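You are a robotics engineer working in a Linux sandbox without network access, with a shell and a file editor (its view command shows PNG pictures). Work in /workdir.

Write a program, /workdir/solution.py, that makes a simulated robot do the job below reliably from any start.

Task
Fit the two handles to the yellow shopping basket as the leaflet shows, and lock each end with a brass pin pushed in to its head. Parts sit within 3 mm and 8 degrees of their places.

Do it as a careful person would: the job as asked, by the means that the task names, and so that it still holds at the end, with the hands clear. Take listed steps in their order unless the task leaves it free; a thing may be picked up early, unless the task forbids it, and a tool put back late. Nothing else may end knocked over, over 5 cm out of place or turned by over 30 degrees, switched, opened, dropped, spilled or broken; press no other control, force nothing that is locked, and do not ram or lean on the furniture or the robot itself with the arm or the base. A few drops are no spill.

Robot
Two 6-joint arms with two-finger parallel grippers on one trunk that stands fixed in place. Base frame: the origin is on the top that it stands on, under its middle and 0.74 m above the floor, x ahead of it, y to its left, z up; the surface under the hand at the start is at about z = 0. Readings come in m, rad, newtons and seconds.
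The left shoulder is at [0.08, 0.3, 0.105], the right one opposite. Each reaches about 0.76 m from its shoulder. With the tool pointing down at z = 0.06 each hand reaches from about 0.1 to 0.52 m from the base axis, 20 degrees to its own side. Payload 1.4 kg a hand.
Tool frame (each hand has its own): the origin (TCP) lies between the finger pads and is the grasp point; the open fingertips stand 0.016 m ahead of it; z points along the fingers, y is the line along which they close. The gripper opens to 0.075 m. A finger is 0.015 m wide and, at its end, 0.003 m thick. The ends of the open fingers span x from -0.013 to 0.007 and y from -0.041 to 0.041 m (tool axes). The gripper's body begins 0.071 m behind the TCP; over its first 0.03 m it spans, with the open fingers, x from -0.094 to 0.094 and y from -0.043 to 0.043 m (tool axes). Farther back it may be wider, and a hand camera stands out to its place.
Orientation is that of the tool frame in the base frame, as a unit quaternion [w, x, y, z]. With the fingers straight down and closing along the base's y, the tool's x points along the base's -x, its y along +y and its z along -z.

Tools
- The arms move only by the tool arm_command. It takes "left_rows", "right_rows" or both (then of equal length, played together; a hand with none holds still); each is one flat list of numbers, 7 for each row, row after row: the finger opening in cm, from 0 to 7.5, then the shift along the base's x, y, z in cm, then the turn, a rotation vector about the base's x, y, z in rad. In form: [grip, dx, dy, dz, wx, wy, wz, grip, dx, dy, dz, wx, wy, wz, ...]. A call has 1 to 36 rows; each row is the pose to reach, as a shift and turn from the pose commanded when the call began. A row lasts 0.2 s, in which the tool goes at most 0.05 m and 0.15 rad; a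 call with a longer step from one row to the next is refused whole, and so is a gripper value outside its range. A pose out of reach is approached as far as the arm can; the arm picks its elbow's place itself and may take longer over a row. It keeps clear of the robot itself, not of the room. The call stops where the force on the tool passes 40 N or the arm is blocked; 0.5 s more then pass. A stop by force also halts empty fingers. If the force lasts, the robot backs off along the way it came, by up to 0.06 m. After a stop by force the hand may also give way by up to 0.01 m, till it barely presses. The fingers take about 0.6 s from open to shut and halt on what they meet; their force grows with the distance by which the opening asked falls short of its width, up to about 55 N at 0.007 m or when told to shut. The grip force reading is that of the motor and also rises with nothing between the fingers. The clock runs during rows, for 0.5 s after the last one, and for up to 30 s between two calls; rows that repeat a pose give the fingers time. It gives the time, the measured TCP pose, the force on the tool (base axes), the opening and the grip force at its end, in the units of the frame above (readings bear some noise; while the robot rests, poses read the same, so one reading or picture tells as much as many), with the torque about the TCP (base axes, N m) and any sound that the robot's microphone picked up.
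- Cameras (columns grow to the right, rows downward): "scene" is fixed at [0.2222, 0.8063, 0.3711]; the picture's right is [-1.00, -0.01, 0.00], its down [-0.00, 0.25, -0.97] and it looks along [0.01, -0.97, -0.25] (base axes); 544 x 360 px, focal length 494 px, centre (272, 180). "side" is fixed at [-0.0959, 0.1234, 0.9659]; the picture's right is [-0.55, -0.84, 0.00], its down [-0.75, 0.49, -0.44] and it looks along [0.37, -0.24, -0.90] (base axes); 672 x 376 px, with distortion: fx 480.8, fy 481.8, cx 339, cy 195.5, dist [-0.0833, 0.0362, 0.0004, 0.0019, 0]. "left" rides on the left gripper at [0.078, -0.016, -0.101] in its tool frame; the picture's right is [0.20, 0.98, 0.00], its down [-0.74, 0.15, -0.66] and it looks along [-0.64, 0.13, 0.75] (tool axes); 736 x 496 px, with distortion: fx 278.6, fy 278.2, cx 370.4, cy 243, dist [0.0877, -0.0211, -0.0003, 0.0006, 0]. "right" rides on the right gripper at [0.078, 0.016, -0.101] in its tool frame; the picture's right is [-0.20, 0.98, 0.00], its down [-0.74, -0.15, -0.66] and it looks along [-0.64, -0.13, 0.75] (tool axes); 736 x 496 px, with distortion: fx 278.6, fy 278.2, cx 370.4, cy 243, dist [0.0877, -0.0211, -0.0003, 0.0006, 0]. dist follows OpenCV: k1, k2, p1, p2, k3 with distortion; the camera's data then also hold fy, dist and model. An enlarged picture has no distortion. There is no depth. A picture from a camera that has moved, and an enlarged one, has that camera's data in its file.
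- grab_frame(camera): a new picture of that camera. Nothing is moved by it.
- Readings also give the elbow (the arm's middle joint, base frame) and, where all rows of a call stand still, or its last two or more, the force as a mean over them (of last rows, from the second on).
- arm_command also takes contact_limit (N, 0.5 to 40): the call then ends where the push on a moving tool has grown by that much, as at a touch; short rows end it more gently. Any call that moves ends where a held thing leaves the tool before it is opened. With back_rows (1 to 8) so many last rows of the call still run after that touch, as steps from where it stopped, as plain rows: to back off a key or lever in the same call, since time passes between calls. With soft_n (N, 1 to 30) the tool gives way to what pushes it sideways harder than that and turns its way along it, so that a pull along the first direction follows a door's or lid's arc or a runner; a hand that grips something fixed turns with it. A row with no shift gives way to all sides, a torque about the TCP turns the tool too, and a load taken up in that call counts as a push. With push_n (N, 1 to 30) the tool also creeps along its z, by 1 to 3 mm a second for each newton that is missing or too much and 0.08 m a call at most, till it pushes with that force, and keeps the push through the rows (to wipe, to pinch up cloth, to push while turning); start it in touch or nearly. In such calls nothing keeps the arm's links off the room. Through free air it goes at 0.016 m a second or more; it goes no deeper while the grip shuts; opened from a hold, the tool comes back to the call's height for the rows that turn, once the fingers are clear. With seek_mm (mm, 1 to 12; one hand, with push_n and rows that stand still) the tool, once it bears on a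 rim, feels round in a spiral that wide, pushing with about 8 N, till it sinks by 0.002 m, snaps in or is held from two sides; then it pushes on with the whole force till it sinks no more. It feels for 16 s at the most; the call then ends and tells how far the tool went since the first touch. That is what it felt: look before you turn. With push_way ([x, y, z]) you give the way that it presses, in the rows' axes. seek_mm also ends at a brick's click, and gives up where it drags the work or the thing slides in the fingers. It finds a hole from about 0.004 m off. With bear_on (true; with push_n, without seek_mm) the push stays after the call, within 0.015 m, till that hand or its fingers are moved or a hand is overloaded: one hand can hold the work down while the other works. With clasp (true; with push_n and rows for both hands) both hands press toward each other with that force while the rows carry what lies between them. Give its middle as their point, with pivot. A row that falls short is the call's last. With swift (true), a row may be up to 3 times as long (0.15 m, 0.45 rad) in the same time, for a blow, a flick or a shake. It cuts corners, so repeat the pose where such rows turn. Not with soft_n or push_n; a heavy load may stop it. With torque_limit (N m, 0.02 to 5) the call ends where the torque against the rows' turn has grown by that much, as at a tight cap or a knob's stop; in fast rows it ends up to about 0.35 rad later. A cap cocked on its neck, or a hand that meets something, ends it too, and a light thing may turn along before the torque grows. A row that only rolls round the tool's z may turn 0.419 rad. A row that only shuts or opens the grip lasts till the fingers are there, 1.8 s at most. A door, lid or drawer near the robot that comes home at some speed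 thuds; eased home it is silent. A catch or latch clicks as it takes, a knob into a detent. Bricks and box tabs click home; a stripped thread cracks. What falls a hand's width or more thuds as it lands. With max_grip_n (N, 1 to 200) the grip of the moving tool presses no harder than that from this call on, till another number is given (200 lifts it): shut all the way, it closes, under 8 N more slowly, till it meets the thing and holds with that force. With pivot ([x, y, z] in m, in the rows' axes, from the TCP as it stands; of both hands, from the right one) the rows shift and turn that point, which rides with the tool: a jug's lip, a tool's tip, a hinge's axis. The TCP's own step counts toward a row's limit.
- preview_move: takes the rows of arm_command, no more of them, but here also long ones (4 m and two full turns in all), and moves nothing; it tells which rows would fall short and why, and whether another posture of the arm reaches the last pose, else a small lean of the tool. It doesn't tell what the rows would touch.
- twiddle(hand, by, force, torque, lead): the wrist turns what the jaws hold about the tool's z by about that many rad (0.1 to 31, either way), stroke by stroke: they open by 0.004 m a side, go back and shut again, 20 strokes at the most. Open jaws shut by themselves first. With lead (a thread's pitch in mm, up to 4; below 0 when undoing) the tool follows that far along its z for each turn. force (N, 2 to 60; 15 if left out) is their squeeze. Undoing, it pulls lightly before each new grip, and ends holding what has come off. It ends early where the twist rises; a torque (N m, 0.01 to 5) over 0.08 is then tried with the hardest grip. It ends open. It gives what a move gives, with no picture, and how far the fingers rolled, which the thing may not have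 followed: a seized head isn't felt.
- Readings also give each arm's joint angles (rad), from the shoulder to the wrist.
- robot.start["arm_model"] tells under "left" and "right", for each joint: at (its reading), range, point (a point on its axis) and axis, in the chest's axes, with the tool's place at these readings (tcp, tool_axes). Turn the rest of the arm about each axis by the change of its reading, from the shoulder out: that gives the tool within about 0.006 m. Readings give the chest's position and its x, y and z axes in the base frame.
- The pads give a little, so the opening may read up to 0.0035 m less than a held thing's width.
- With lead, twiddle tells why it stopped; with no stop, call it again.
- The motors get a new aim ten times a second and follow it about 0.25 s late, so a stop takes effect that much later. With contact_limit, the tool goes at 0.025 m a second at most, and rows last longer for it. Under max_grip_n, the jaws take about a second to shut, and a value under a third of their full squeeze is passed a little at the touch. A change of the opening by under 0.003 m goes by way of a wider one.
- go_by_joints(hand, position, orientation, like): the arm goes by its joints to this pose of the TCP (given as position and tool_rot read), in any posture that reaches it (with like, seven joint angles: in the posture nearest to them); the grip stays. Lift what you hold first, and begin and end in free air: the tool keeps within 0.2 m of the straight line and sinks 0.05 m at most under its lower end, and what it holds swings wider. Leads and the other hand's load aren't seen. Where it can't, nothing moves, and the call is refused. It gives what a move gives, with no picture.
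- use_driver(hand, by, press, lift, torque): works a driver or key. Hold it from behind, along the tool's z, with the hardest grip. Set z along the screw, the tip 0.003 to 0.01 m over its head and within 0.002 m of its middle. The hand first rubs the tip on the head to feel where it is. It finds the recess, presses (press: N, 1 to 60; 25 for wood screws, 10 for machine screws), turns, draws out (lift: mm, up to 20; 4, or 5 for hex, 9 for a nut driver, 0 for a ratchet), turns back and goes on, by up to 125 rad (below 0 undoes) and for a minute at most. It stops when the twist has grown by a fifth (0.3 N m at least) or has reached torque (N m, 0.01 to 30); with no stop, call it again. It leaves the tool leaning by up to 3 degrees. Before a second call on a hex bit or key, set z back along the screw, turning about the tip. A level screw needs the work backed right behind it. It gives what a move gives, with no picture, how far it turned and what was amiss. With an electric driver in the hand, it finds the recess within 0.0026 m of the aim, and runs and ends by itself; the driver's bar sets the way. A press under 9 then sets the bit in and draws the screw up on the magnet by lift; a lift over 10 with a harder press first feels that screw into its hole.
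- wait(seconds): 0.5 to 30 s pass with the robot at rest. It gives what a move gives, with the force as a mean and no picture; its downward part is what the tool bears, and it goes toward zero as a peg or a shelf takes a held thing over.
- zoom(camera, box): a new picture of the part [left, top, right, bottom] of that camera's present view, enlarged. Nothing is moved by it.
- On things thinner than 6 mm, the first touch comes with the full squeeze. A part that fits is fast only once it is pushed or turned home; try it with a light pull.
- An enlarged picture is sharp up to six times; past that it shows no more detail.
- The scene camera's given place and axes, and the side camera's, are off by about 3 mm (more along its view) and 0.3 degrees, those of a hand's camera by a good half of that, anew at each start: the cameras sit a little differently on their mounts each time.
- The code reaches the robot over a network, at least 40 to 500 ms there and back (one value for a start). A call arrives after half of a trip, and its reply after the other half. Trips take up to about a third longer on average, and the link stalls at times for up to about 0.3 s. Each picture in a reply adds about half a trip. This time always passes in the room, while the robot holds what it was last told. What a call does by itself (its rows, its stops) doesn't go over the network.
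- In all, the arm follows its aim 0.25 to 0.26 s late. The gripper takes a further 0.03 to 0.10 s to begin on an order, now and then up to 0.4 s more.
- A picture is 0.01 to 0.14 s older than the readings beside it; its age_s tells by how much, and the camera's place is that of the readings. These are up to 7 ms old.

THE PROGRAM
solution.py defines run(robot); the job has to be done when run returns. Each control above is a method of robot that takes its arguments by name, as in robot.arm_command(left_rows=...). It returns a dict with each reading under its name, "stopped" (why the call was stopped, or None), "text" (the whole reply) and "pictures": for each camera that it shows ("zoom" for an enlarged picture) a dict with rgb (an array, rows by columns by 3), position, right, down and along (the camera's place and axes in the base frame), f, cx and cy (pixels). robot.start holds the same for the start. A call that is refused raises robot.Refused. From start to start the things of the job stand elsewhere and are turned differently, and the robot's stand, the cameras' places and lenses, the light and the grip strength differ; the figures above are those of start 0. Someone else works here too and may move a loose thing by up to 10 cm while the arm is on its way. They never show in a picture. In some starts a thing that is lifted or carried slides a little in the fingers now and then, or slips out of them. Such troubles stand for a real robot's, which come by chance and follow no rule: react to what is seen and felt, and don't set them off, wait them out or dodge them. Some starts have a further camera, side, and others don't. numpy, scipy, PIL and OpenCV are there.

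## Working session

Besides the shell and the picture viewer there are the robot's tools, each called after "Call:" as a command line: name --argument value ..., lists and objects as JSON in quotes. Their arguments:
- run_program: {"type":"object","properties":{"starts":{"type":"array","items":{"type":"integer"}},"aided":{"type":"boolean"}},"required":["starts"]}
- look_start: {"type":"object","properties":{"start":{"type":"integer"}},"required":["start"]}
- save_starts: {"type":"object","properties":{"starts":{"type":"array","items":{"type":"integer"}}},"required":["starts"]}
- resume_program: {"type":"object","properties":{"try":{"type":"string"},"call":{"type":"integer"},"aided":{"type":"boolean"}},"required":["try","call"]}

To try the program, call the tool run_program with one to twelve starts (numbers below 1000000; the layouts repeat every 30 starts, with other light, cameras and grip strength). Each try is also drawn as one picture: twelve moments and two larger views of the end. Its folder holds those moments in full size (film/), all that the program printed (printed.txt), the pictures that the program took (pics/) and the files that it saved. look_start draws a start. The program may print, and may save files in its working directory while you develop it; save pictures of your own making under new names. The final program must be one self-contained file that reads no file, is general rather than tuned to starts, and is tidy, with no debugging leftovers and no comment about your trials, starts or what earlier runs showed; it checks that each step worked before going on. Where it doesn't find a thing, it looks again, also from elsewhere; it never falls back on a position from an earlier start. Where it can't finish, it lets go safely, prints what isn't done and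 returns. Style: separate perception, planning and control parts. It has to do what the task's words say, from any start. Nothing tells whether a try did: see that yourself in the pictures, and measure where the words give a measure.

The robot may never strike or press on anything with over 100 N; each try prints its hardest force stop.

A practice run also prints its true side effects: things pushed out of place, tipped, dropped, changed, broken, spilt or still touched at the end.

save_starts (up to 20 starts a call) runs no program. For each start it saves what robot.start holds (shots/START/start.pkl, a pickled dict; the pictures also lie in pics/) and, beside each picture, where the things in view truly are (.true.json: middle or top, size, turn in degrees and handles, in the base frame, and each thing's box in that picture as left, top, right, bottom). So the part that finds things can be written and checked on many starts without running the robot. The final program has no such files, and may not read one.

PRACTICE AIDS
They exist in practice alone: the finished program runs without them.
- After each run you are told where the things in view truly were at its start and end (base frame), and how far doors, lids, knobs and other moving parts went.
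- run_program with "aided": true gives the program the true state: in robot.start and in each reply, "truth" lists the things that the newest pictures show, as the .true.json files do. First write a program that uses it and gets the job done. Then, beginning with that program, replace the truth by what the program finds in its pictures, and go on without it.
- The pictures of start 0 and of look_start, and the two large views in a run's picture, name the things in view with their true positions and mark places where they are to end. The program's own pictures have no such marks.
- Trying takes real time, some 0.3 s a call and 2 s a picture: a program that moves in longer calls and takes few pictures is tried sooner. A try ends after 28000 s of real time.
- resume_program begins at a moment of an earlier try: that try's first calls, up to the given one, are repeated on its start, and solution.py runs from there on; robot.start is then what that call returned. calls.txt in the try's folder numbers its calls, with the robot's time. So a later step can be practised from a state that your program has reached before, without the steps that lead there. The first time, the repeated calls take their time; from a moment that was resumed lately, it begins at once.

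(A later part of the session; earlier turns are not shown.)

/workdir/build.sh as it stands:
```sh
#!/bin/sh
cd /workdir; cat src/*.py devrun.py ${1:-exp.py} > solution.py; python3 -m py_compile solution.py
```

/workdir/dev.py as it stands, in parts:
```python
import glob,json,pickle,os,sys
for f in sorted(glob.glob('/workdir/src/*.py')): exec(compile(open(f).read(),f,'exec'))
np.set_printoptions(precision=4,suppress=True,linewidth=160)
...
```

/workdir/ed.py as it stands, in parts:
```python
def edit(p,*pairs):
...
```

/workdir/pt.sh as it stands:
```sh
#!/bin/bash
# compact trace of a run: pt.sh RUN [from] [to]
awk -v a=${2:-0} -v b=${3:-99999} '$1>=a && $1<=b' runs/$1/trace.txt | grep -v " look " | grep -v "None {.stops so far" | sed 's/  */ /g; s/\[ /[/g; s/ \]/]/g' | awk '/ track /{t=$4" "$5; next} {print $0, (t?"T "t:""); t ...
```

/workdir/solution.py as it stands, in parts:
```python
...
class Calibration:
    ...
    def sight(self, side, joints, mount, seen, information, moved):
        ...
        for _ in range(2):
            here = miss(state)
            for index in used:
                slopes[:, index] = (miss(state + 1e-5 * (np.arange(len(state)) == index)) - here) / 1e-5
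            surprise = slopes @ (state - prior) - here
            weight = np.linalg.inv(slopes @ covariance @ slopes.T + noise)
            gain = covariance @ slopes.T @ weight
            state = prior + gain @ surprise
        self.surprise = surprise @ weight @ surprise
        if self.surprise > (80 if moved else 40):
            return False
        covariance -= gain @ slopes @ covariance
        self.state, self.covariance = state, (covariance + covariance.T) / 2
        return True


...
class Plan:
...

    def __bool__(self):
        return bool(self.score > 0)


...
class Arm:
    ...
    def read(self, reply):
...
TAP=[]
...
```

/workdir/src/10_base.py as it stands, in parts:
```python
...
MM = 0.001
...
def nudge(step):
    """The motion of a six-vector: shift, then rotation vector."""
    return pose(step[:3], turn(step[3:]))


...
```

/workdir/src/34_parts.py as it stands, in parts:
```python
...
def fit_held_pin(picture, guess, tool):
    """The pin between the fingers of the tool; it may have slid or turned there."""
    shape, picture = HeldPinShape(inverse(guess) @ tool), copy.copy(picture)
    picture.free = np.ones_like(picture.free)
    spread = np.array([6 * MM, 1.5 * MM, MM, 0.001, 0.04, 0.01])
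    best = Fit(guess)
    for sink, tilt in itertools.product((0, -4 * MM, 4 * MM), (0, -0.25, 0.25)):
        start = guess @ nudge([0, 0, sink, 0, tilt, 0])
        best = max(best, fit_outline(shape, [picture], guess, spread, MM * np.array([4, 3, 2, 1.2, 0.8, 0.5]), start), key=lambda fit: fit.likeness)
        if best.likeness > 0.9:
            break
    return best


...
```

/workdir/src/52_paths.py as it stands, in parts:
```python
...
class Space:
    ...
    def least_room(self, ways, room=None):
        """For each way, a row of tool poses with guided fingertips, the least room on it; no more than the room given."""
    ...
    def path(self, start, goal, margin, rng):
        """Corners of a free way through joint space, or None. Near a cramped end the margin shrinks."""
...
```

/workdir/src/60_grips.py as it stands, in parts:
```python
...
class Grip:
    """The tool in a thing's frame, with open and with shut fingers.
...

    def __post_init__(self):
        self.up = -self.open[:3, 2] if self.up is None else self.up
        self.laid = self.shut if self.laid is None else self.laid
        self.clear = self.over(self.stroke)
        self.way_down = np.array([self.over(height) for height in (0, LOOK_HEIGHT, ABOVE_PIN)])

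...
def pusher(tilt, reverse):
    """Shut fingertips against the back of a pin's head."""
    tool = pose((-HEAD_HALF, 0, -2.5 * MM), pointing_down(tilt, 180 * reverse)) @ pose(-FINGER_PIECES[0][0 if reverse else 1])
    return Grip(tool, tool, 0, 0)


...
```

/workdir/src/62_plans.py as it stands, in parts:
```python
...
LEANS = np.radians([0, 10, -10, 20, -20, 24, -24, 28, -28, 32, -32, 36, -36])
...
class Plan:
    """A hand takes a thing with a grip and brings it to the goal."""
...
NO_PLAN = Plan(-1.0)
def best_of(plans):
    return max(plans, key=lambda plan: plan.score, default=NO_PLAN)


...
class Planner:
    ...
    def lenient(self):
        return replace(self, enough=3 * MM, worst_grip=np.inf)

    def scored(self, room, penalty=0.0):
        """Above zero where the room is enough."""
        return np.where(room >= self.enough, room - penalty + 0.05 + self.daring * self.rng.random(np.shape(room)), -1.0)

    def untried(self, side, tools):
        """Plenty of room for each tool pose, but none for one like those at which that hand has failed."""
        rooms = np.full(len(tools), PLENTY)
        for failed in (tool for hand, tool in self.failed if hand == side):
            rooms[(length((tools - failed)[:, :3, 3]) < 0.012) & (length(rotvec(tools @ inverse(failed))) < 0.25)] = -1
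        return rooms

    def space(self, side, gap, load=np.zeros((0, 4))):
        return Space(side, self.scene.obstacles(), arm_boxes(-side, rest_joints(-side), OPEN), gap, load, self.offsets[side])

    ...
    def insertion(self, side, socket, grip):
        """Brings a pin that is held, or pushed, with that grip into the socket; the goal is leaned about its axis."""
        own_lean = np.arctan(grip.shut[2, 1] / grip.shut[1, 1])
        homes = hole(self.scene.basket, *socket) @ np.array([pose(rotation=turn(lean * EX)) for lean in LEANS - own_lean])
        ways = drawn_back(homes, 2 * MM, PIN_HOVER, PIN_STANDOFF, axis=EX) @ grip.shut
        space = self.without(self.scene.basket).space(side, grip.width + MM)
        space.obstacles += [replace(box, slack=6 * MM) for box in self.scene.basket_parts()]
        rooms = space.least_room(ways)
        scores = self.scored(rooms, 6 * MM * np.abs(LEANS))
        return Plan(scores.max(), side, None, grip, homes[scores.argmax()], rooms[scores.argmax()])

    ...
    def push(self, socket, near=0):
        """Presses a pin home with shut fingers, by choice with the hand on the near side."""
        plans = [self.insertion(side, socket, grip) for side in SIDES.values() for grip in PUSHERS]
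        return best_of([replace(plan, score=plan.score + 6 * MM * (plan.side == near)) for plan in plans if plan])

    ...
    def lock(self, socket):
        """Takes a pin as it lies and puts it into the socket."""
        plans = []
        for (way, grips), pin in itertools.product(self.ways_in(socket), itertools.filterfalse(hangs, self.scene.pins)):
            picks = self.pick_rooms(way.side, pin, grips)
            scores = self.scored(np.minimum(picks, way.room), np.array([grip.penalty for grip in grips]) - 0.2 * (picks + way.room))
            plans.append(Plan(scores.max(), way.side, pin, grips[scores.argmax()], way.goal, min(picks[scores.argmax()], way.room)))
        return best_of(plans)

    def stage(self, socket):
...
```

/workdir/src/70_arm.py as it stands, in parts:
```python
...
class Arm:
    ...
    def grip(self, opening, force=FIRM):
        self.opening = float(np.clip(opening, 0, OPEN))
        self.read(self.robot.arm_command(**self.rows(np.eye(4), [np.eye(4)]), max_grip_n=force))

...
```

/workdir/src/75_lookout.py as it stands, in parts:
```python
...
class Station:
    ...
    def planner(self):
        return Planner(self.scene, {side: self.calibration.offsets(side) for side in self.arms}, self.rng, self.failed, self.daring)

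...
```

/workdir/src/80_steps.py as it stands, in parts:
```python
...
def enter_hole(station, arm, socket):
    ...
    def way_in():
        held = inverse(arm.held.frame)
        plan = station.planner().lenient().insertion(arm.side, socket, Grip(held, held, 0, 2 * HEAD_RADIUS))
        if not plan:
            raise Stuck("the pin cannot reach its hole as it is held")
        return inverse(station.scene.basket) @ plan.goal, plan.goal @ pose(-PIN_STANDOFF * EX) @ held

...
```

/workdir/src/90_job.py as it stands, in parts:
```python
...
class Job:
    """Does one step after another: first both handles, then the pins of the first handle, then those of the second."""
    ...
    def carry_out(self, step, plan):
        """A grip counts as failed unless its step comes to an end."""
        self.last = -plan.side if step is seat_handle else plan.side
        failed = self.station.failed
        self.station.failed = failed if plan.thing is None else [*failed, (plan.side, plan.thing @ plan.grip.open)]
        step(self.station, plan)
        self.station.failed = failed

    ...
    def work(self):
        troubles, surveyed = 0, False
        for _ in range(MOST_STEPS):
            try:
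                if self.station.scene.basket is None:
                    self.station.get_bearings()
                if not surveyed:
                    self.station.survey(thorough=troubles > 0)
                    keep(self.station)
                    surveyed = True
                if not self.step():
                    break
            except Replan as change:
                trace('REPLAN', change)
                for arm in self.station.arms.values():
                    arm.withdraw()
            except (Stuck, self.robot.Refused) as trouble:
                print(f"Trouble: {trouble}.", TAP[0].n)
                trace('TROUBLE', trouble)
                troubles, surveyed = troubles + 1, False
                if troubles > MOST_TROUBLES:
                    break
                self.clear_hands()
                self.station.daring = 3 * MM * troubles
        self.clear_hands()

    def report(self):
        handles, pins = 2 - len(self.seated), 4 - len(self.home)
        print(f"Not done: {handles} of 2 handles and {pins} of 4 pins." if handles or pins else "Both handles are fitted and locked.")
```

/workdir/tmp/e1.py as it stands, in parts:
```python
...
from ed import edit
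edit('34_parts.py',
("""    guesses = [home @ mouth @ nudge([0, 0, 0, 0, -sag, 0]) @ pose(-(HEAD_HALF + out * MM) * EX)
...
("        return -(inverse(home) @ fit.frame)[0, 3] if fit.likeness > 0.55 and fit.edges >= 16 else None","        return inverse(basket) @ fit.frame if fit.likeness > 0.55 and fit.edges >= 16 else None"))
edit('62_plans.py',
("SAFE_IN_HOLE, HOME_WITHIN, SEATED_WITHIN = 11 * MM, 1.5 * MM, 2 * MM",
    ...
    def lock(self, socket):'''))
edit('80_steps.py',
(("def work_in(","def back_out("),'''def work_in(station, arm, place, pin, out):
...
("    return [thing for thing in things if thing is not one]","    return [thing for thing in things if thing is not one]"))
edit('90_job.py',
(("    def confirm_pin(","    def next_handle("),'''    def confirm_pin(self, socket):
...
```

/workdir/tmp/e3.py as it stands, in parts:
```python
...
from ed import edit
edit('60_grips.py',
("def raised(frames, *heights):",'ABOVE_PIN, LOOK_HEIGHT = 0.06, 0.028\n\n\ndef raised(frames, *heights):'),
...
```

```bash
cd /workdir; W=170 ./pt.sh 029_start33 440 456; echo; W=170 ./pt.sh 029_start41 770 792; echo; W=170 ./pt.sh 029_start41 850 873; grep -h -B0 "STEP press" runs/02[5-9]*/trace.txt | sed 's/.*room [0-9.]* //' | sed 's/penalty.*//' | sort | uniq -c; cat src/32_basket.py
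```

```text
445 head 1.00 53 [-2.2 -0.3 -0.9 0. -5. -0.6] eye [0.0045 -0.0857 0.1766] [((49, 89, 89), 93), ((-51, 90, 89), 95)] 
445 STEP 1.0 room 0.015 [-18.6 0. 9.7 175.7 -0. 39.] penalty 0.0 0.007 
449 line up [-2.7 1.3 -1.5] [((49, 89, 89), 93), ((-51, 90, 89), 95)] 
453 no basket 0.00 0 
454 no basket 0.00 0 
454 TROUBLE the basket is not in sight 

770 advance -0.7 [-0.3 0.1 0.1 0.2 0.5 -0.8] gave 1.1 [-0.5 -0.2 -0.6] [((51, 88, 89), 93), ((-49, 88, 89), 93), ((50, -88, 89), 91)] 
775 head 0.97 66 [-0.4 0.1 -0.3 0. -3.6 -0.6] eye [-0.0173 0.0782 0.1719] [((51, 88, 89), 93), ((-49, 88, 89), 93), ((50, -88, 89), 93)] 
775 STEP slide_basket -1.0 room -1.0 [-105. -5.6 95.9 -116.4 116.4 20.5] penalty 0.0008 0.003 
781 gap 0.0035 of 0.0035 
785 slid [2.4 3.4 0. 0. 0. -0.] 
785 STEP shift_pin 1.0 room -1.0 [-7.9 -5.7 15.7 -158.8 3.7 -20.9] penalty 0.011 0.003 
789 TROUBLE a pin is no longer where it was 
792 no basket 0.00 0 

862 pin 1.00 104 [89.4 99.1 6.6 -0.2 -0. -162.4] 
862 STEP insert_pin -1.0 room 0.0203 [-7.1 2.4 13.9 169.1 1.6 17.8] penalty 0.0058 0.007 
866 pin 0.99 101 [89.6 98.9 6.3 -0. -0. -162.1] 
871 TROUBLE a pin is no longer where it was 
      7 --
      3 [-12.4   0.   13.5 180.   -0.    0. ] 
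      3 [-15.1   0.   12.3 179.3  -0.   15.7] 
      1 [-19.2   0.    8.9   0.  150.    0. ] 
      1 [-21.7   0.    5.3   0.  135.    0. ] 

# =============================================================================
# Perception: the basket
# =============================================================================

class Weave:
    """The basket's straps as a model: coloured cells and the edges between them."""

    def __init__(self):
        self.cells, self.normals, runs, self.colours, under = map(np.array, zip(*weave_cells()))
        edges = []
        for cell, normal, run, top, below in zip(self.cells, self.normals, runs, self.colours, under):
            for side, shift in itertools.product((-1, 1), (-3.5 * MM, 3.5 * MM)):
                outward = side * np.cross(normal, run)
                beyond = cell + PITCH * outward
                on_basket = (np.abs(beyond[:2]) < BASKET_HALF + 3 * MM).all() and 0 < beyond[2] < BASKET_HEIGHT - 3 * MM
                if top != below and on_basket and (cell[2] < 4 * PITCH or outward[2] <= 0):
                    edges.append((cell + STRAP / 2 * outward + shift * run, normal, run, outward, top, below))
        self.points, self.edge_normals, self.tangents, self.outward, inner, outer = map(np.array, zip(*edges))
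        self.steps = tint(COLOURS)[outer] - tint(COLOURS)[inner]

    @staticmethod
    def visible(points, normals, eye, slant, sockets=True):
        """Which points of the weave an eye at that place in the basket's frame sees, at that slant or more."""
        sight = eye - points
        facing = np.sum(sight * normals, -1) > slant * length(sight)
        inner = np.sum(points[:, :2] * normals[:, :2], -1) <= 0
        at_rim = points[:, :2] + sight[..., :2] * ((BASKET_HEIGHT - points[:, 2]) / np.maximum(sight[..., 2], 1e-6))[..., None]
        mouth = np.maximum(BASKET_HALF - 3 * MM, np.abs(points[:, :2] * normals[:, :2]))
        seen = facing & (~inner | (np.abs(at_rim) < mouth).all(-1))
        for low, high in socket_boxes() if sockets else ():
            ends = (np.array([low - MM, high + MM])[:, None] - points) / np.where(sight == 0, 1e-9, sight)
            enter, leave = ends.min(0).max(-1), ends.max(0).min(-1)
            seen &= (enter > leave) | (leave < 0)
        return seen

    def match(self, picture, frame, reach):
        """Looks for each strap edge within the reach (m) of where the pose puts it."""
        eye = carry(inverse(frame), picture.eye)
        pixels, normals, scale = edge_normals(picture, frame, self.points, self.tangents, self.outward)
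        use = self.visible(self.points, self.edge_normals, eye, 0.11) & picture.shows(pixels) & (scale * STRAP > 4)
        pixels, normals, scale, steps = pixels[use], normals[use], scale[use], self.steps[use]
        if not use.any():
            return Matches(picture, self.points[use], pixels, normals)
        limits = np.clip(reach * scale, 1.5, 40)
        far = int(np.ceil(limits.max()))
        colours = profiles(picture, pixels, normals, far + 2)
        before, after = sides(tint(colours), 2)
        change = after - before
        strength = np.einsum("nkc,nc->nk", change, steps) / np.sum(steps ** 2, -1)[:, None]
        offsets = np.abs(np.arange(-far, far + 1)) / limits[:, None]
        fits = (strength * length(steps)[:, None] > 0.9 * length(change)) & (offsets <= 1)
        score = np.where(fits, strength * (1 - 0.3 * offsets ** 2), 0)
        places = pixels + normals * (halfway(colours, score.argmax(1) + 2) - far - 2)[:, None]
        found = (score.max(1) > 0.16) & picture.shows(places)
        return Matches(picture, self.points[use][found], places[found], normals[found],
                       max(0.7, 0.4 * reach * picture.focal[0] / length(eye)), int(use.sum()))

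    def likeness(self, picture, tints, frames, sockets=False):
        """For each pose, how well the picture's colours agree with the weave's (at most 1), and how many cells show."""
        frames = inverse(picture.camera) @ frames
        rotations, origins = frames[:, :3, :3], frames[:, None, :3, 3]
        eyes = -origins @ rotations
        pixels = picture.project(self.cells @ rotations.transpose(0, 2, 1) + origins)
        seen = self.visible(self.cells, self.normals, eyes[0] if sockets else eyes, 0.2, sockets) & picture.shows(pixels)
        weights = seen[..., None] / np.maximum(seen.sum(-1), 1)[:, None, None]
        observed, expected = sample(tints, pixels), tint(COLOURS)[self.colours][None]
        observed, expected = (values - np.sum(values * weights, 1, keepdims=True) for values in (observed, expected))
        both, first, second = (np.sum(weights * a * b, (1, 2))
                               for a, b in ((observed, expected), (observed, observed), (expected, expected)))
        return both / np.sqrt(np.maximum(first, 0.1 * second) * second + 1e-9), seen.sum(-1)


WEAVE_MODEL = Weave()
LOOSE = np.array([0.03, 0.03, 0.03, 0.15, 0.15, 0.15])
STANDING = np.array([6 * MM, 6 * MM, 3 * MM, 0.012, 0.012, 0.05])
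NEAR_SHIFTS = 8 * MM * np.array(sorted(itertools.product((0, -1, 1), repeat=2), key=np.linalg.norm))


def is_basket(fit):
    return fit.edges >= 18 and fit.likeness > 0.7 + 3 / fit.edges


def fit_basket(picture, guess, spread=LOOSE):
    """The basket's pose, from a guess that is within about half a strap."""
    frame = guess
    for reach in MM * np.array([8, 6, 4, 2.5, 1.5]):
        found = WEAVE_MODEL.match(picture, frame, reach)
        if len(found.points) < 12:
            return Fit(guess)
        frame, information = solve_pose(frame, [found], guess, spread)
    likeness, _ = WEAVE_MODEL.likeness(picture, tint(picture.rgb), frame[None], sockets=True)
    return Fit(frame, information, float(likeness[0]), int(np.sum(np.abs(found.misses(frame)) < 1.4)))


def search_basket(picture, frames, tries=12):
    """The best fit that can be reached from any of many rough poses."""
    blur = 3.5 * MM * picture.focal[0] / np.median(length(frames[:, :3, 3] - picture.eye))
    tints = cv2.GaussianBlur(tint(picture.rgb), (0, 0), blur)
    scores = []
    for batch in np.array_split(frames, len(frames) // 400 + 1):
        likeness, cells = WEAVE_MODEL.likeness(picture, tints, batch)
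        scores.append(likeness * np.sqrt(cells))
    scores = np.concatenate(scores)
    corners = np.array([(0.1, 0, 0.05), (-0.1, 0, 0.05)]) @ frames[:, :3, :3].transpose(0, 2, 1) + frames[:, None, :3, 3]
    best = Fit(frames[0])
    for _ in range(tries):
        index = scores.argmax()
        fit = fit_basket(picture, frames[index])
        if fit.likeness ** 2 * fit.edges > best.likeness ** 2 * best.edges:
            best = fit
        if is_basket(best) and best.likeness > 0.88:
            break
        scores[length(corners - corners[index]).max(1) < 12 * MM] = -np.inf
    return best


def basket_candidates(picture):
    """Poses of a basket that stands on the table wherever the picture shows much yellow."""
    tints = tint(picture.rgb)
    yellow = ((tints[..., 1] < -1.0) & (np.abs(tints[..., 0] - 0.2) < 0.35)) * picture.free
    grid = np.array([(x, y, 0.04) for x in np.arange(0.05, 0.5, 0.007) for y in np.arange(-0.35, 0.35, 0.007)])
    ring = np.array(list(itertools.product(np.linspace(-0.07, 0.07, 9), np.linspace(-0.07, 0.07, 9), [0])))
    density = sample(cv2.blur(yellow, (7, 7)), picture.pixels(grid[:, None] + ring), cv2.BORDER_CONSTANT).mean(1)
    places = grid[np.argsort(-density)[:330]]
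    spins = np.array([upright(0, 0, yaw) for yaw in np.radians(np.arange(0, 360, 5))])
    return (np.array([pose((x, y, 0)) for x, y, _ in places])[:, None] @ spins).reshape(-1, 4, 4)


def poses_about(picture, frame):
    """The pose as it would seem if the camera were turned by some degrees."""
    tilts = np.radians(np.arange(-6, 6.1, 1))
    return np.array([picture.camera @ nudge([0, 0, 0, a, b, 0]) @ inverse(picture.camera) @ frame for a in tilts for b in tilts])


def locate_basket(picture, last=None):
    """The basket's pose: near where it last stood if it fits there, else anywhere on the table.

    Where only a strip of it is in view, it is looked for near that place alone.
    """
    fits, cells = [Fit(np.eye(4))], np.inf
    if last is not None:
        cells = WEAVE_MODEL.likeness(picture, picture.rgb[..., :2], last[None])[1][0]
        for x, y in NEAR_SHIFTS if cells >= 8 else ():
            fits.append(fit_basket(picture, last @ pose((x, y, 0)), STANDING))
            if is_basket(fits[-1]) and fits[-1].likeness > 0.88:
                return fits[-1]
        if cells >= 60:
            fits.append(search_basket(picture, poses_about(picture, last), tries=4))
    if cells >= 60 and max(fit.likeness * is_basket(fit) for fit in fits) < 0.85:
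        fits.append(search_basket(picture, basket_candidates(picture)))
    return max(fits, key=lambda fit: fit.likeness * is_basket(fit))
```

```bash
cd /workdir; cat ed.py; cat > tmp/e.py <<'E'
import sys; sys.path.insert(0,'/workdir')
from ed import edit
edit('34_parts.py',
("""    for sink, tilt in itertools.product((0, -4 * MM, 4 * MM), (0, -0.25, 0.25)):
        start = guess @ nudge([0, 0, sink, 0, tilt, 0])
""","""    for slide, sink, tilt in itertools.product((0, 6 * MM, -5 * MM), (0, -4 * MM, 4 * MM), (0, -0.25, 0.25)):
        start = guess @ nudge([slide, 0, sink, 0, tilt, 0])
"""))
edit('60_grips.py',
('''    """Shut fingertips against the back of a pin's head."""''','''    """Shut fingertips against the back of a pin's head. A camera that leans far over the basket sees little of it."""'''),
("    return Grip(tool, tool, 0, 0)\n","    return Grip(tool, tool, 0, 0, 12 * MM * (tilt < -15))\n"))
edit('62_plans.py',
("""        rooms = space.least_room(ways)
        scores = self.scored(rooms, 6 * MM * np.abs(LEANS))
""","""        rooms = space.least_room(ways, self.untried(side, homes @ grip.shut))
        scores = self.scored(rooms, 6 * MM * np.abs(LEANS))
"""),
("score=plan.score + 6 * MM * (plan.side == near))","score=plan.score + 6 * MM * (plan.side == near) - plan.grip.penalty)"),
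("""            plans.append(Plan(scores.max(), way.side, pin, grips[scores.argmax()], way.goal, min(picks[scores.argmax()], way.room)))
        return best_of(plans)
""","""            plans += [Plan(score, way.side, pin, grip, way.goal, min(pick, way.room)) for score, grip, pick in zip(scores, grips, picks)]
        ranked = sorted(filter(None, plans), key=lambda plan: -plan.score)
        return next((plan for plan in ranked if self.insertion(plan.side, socket, plan.grip)), NO_PLAN)
"""))
edit('80_steps.py',
("plan = station.planner().lenient().insertion(","plan = replace(station.planner(), enough=MM, failed=[]).insertion("))
edit('90_job.py',
("""        self.station.failed = failed if plan.thing is None else [*failed, (plan.side, plan.thing @ plan.grip.open)]
""","""        self.station.failed = [*failed, (plan.side, (plan.goal if plan.thing is None else plan.thing) @ plan.grip.open)]
"""))
E
python tmp/e.py; cat simplan.py | head -60
```

```text
def edit(p,*pairs):
    p='/workdir/src/'+p; s=open(p).read()
    for a,b in pairs:
        if isinstance(a,tuple):
            i=s.index(a[0]); j=s.index(a[1],i+1) if a[1] else len(s); s=s[:i]+b+s[j:]
        else:
            assert s.count(a)==1,(p,a,s.count(a)); s=s.replace(a,b)
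    open(p,'w').write(s)
from scenes import *
def gname(g):
    for i,F in enumerate(LOCKING_GRIPS):
        if g in F: return 'f%d.%d'%(i,F.index(g))
    return 'p%.0f'%(g.penalty*1e3)
def options(P):
    sc=P.scene
    if len(sc.fitted)<2:
        yield 'H',P.next_handle(); yield 'B',P.make_room(); return
    todo=[(f,e) for f in sc.fitted for e in(-1,1) if (f,e) not in sc.pinned]
    todo=[t for t in todo if t[0]==todo[0][0]]
    yield 'P',best_of([P.lock(t) for t in todo])
    for t in todo: yield 's',P.stage(t)
    yield 'B',P.make_room(todo[0])
def simulate(P):
    o=[]
    for _ in range(20):
        sc=P.scene
        if len(sc.fitted)==2 and (len(sc.pinned)==4 or not sc.pins): break
        c=next(((k,p,l) for l,Q in(('',P),('!',P.lenient())) for k,p in options(Q) if p),None)
        if c is None: o.append('FAIL'); break
        k,p,l=c; t=l+k+'LR'[p.side<0]
        if k=='H': o.append(t+'(%s,%.0f)'%(gname(p.grip),p.room*1e3)); P=P.without(p.thing).given(fitted=sc.fitted+[face_of(sc.basket,p.goal)])
        if k=='P':
            so=socket_of(sc.basket,p.goal); o.append(t+'(%s,%.0f)'%(gname(p.grip),p.room*1e3)); P=P.without(p.thing).given(pinned=sc.pinned+[so])
            if not P.push(so): o[-1]+='nopush'
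        if k=='s': o.append(t+'(%s)'%gname(p.grip)); P=P.given(pins=besides(sc.pins,p.thing)+[p.goal])
        if k=='B': o.append(t+str((mmdeg(p.goal)-mmdeg(sc.basket))[[0,1,5]].round().astype(int).tolist())); P=P.given(basket=p.goal)
    return o
if __name__=='__main__':
    for s in eval(sys.argv[1]):
        t0=time.time(); print(s,*simulate(planner(truthscene(s))),'%.0fs'%(time.time()-t0),flush=True)
```

```bash
cd /workdir; cat >> src/90_job.py <<'E'


def run(robot):
    job = Job(robot)
    job.work()
    job.report()
E
cat > final.py <<'E'
"""Builds the final solution.py from src, without the development statements."""
import ast,glob,re,sys
s=''.join(open(f).read() for f in sorted(glob.glob('/workdir/src/*.py')))
s=s.replace(', TAP[0].n)',')').replace('''        self.surprise = surprise @ weight @ surprise
        if self.surprise >''','''        if surprise @ weight @ surprise >''')
lines=s.split('\n'); drop=set()
for node in ast.walk(ast.parse(s)):
    if isinstance(node,ast.Expr) and isinstance(node.value,ast.Call) and getattr(node.value.func,'id','') in('trace','keep'):
        drop|=set(range(node.lineno-1,node.end_lineno))
s='\n'.join(l for i,l in enumerate(lines) if i not in drop)
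tree=ast.parse(s)
assert not re.search(r'\b(trace|truths|TAP)\b|keep\(',s)
names=[n.id for n in ast.walk(tree) if isinstance(n,ast.Name)]+[n.attr for n in ast.walk(tree) if isinstance(n,ast.Attribute)]
loads=[n.id for n in ast.walk(tree) if isinstance(n,ast.Name) and isinstance(n.ctx,ast.Load)]+[n.attr for n in ast.walk(tree) if isinstance(n,ast.Attribute) and isinstance(n.ctx,ast.Load)]
defs={n.name for n in ast.walk(tree) if isinstance(n,(ast.FunctionDef,ast.ClassDef))}
print('never read:',sorted((defs|set(names))-set(loads)-{'run','_','__init__','__bool__','__post_init__'}))
import builtins,symtable
top=symtable.symtable(s,'s','exec'); known={x.get_name() for x in top.get_symbols() if x.is_assigned() or x.is_imported()}|set(dir(builtins))
def walk(t):
    for x in t.get_symbols():
        if x.is_global() and x.is_referenced() and x.get_name() not in known: print('UNDEFINED',t.get_name(),x.get_name())
        if t.get_type()=='function' and x.is_local() and not x.is_referenced() and x.get_name() not in('_','.0','self') and not any(x.get_name() in [y.get_name() for y in c.get_symbols()] for c in t.get_children()): print('unused local',t.get_name(),x.get_name())
    for c in t.get_children(): walk(c)
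walk(top)
open(sys.argv[1] if len(sys.argv)>1 else '/workdir/solution.py','w').write(s); print(len(s.split('\n')),'lines; longest',max(map(len,s.split('\n'))))
E
python final.py tmp/final.py; timeout 500 python simplan.py "[17,12]"; ./build.sh
```

```text
never read: ['HANDLE_HEIGHT', 'TABLE']
unused local gripper_pieces gap
unused local solve_pose step
unused local fit_outline model
unused local fit_outline reach
unused local poses_about picture
unused local poses_about frame
unused local outline run
unused local outline faces_eye
unused local fit_head picture
unused local fit_head home
unused local fit_head spread
unused local fit_head mouth
unused local in_fingers held
unused local stored holder
unused local find_handle pictures
unused local find_handle arch
unused local __init__ hiding
unused local clutter labels
unused local brass_spots whole
unused local brass_spots ring
unused local fit_lying_pin spread
unused local hull_points blend
unused local basket_boxes frame
unused local basket_boxes x
unused local basket_boxes y
unused local handle_boxes frame
unused local between spin
unused local besides one
unused local on_basket_except points
unused local hides eyes
unused local hides points
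unused local distance points
unused local drawn_back axis
unused local spots space
unused local ways_in socket
unused local push socket
unused local push near
unused local seats face
unused local make_room free
unused local rows origin
unused local __init__ robot
unused local start_handle trouble
unused local work change
2907 lines; longest 150
17 HL(p6,17) HR(p7,14) PR(f0.6,20) PR(f0.2,13) PR(f3.4,10) BL[-15, 0, 6] sR(p8) PR(f1.0,13) 4s
12 HL(p6,22) HR(p2,22) PR(f0.0,20) PL(f3.6,15) sR(p2) PR(f1.0,20) sL(p0) PR(f1.0,20) 3s
```

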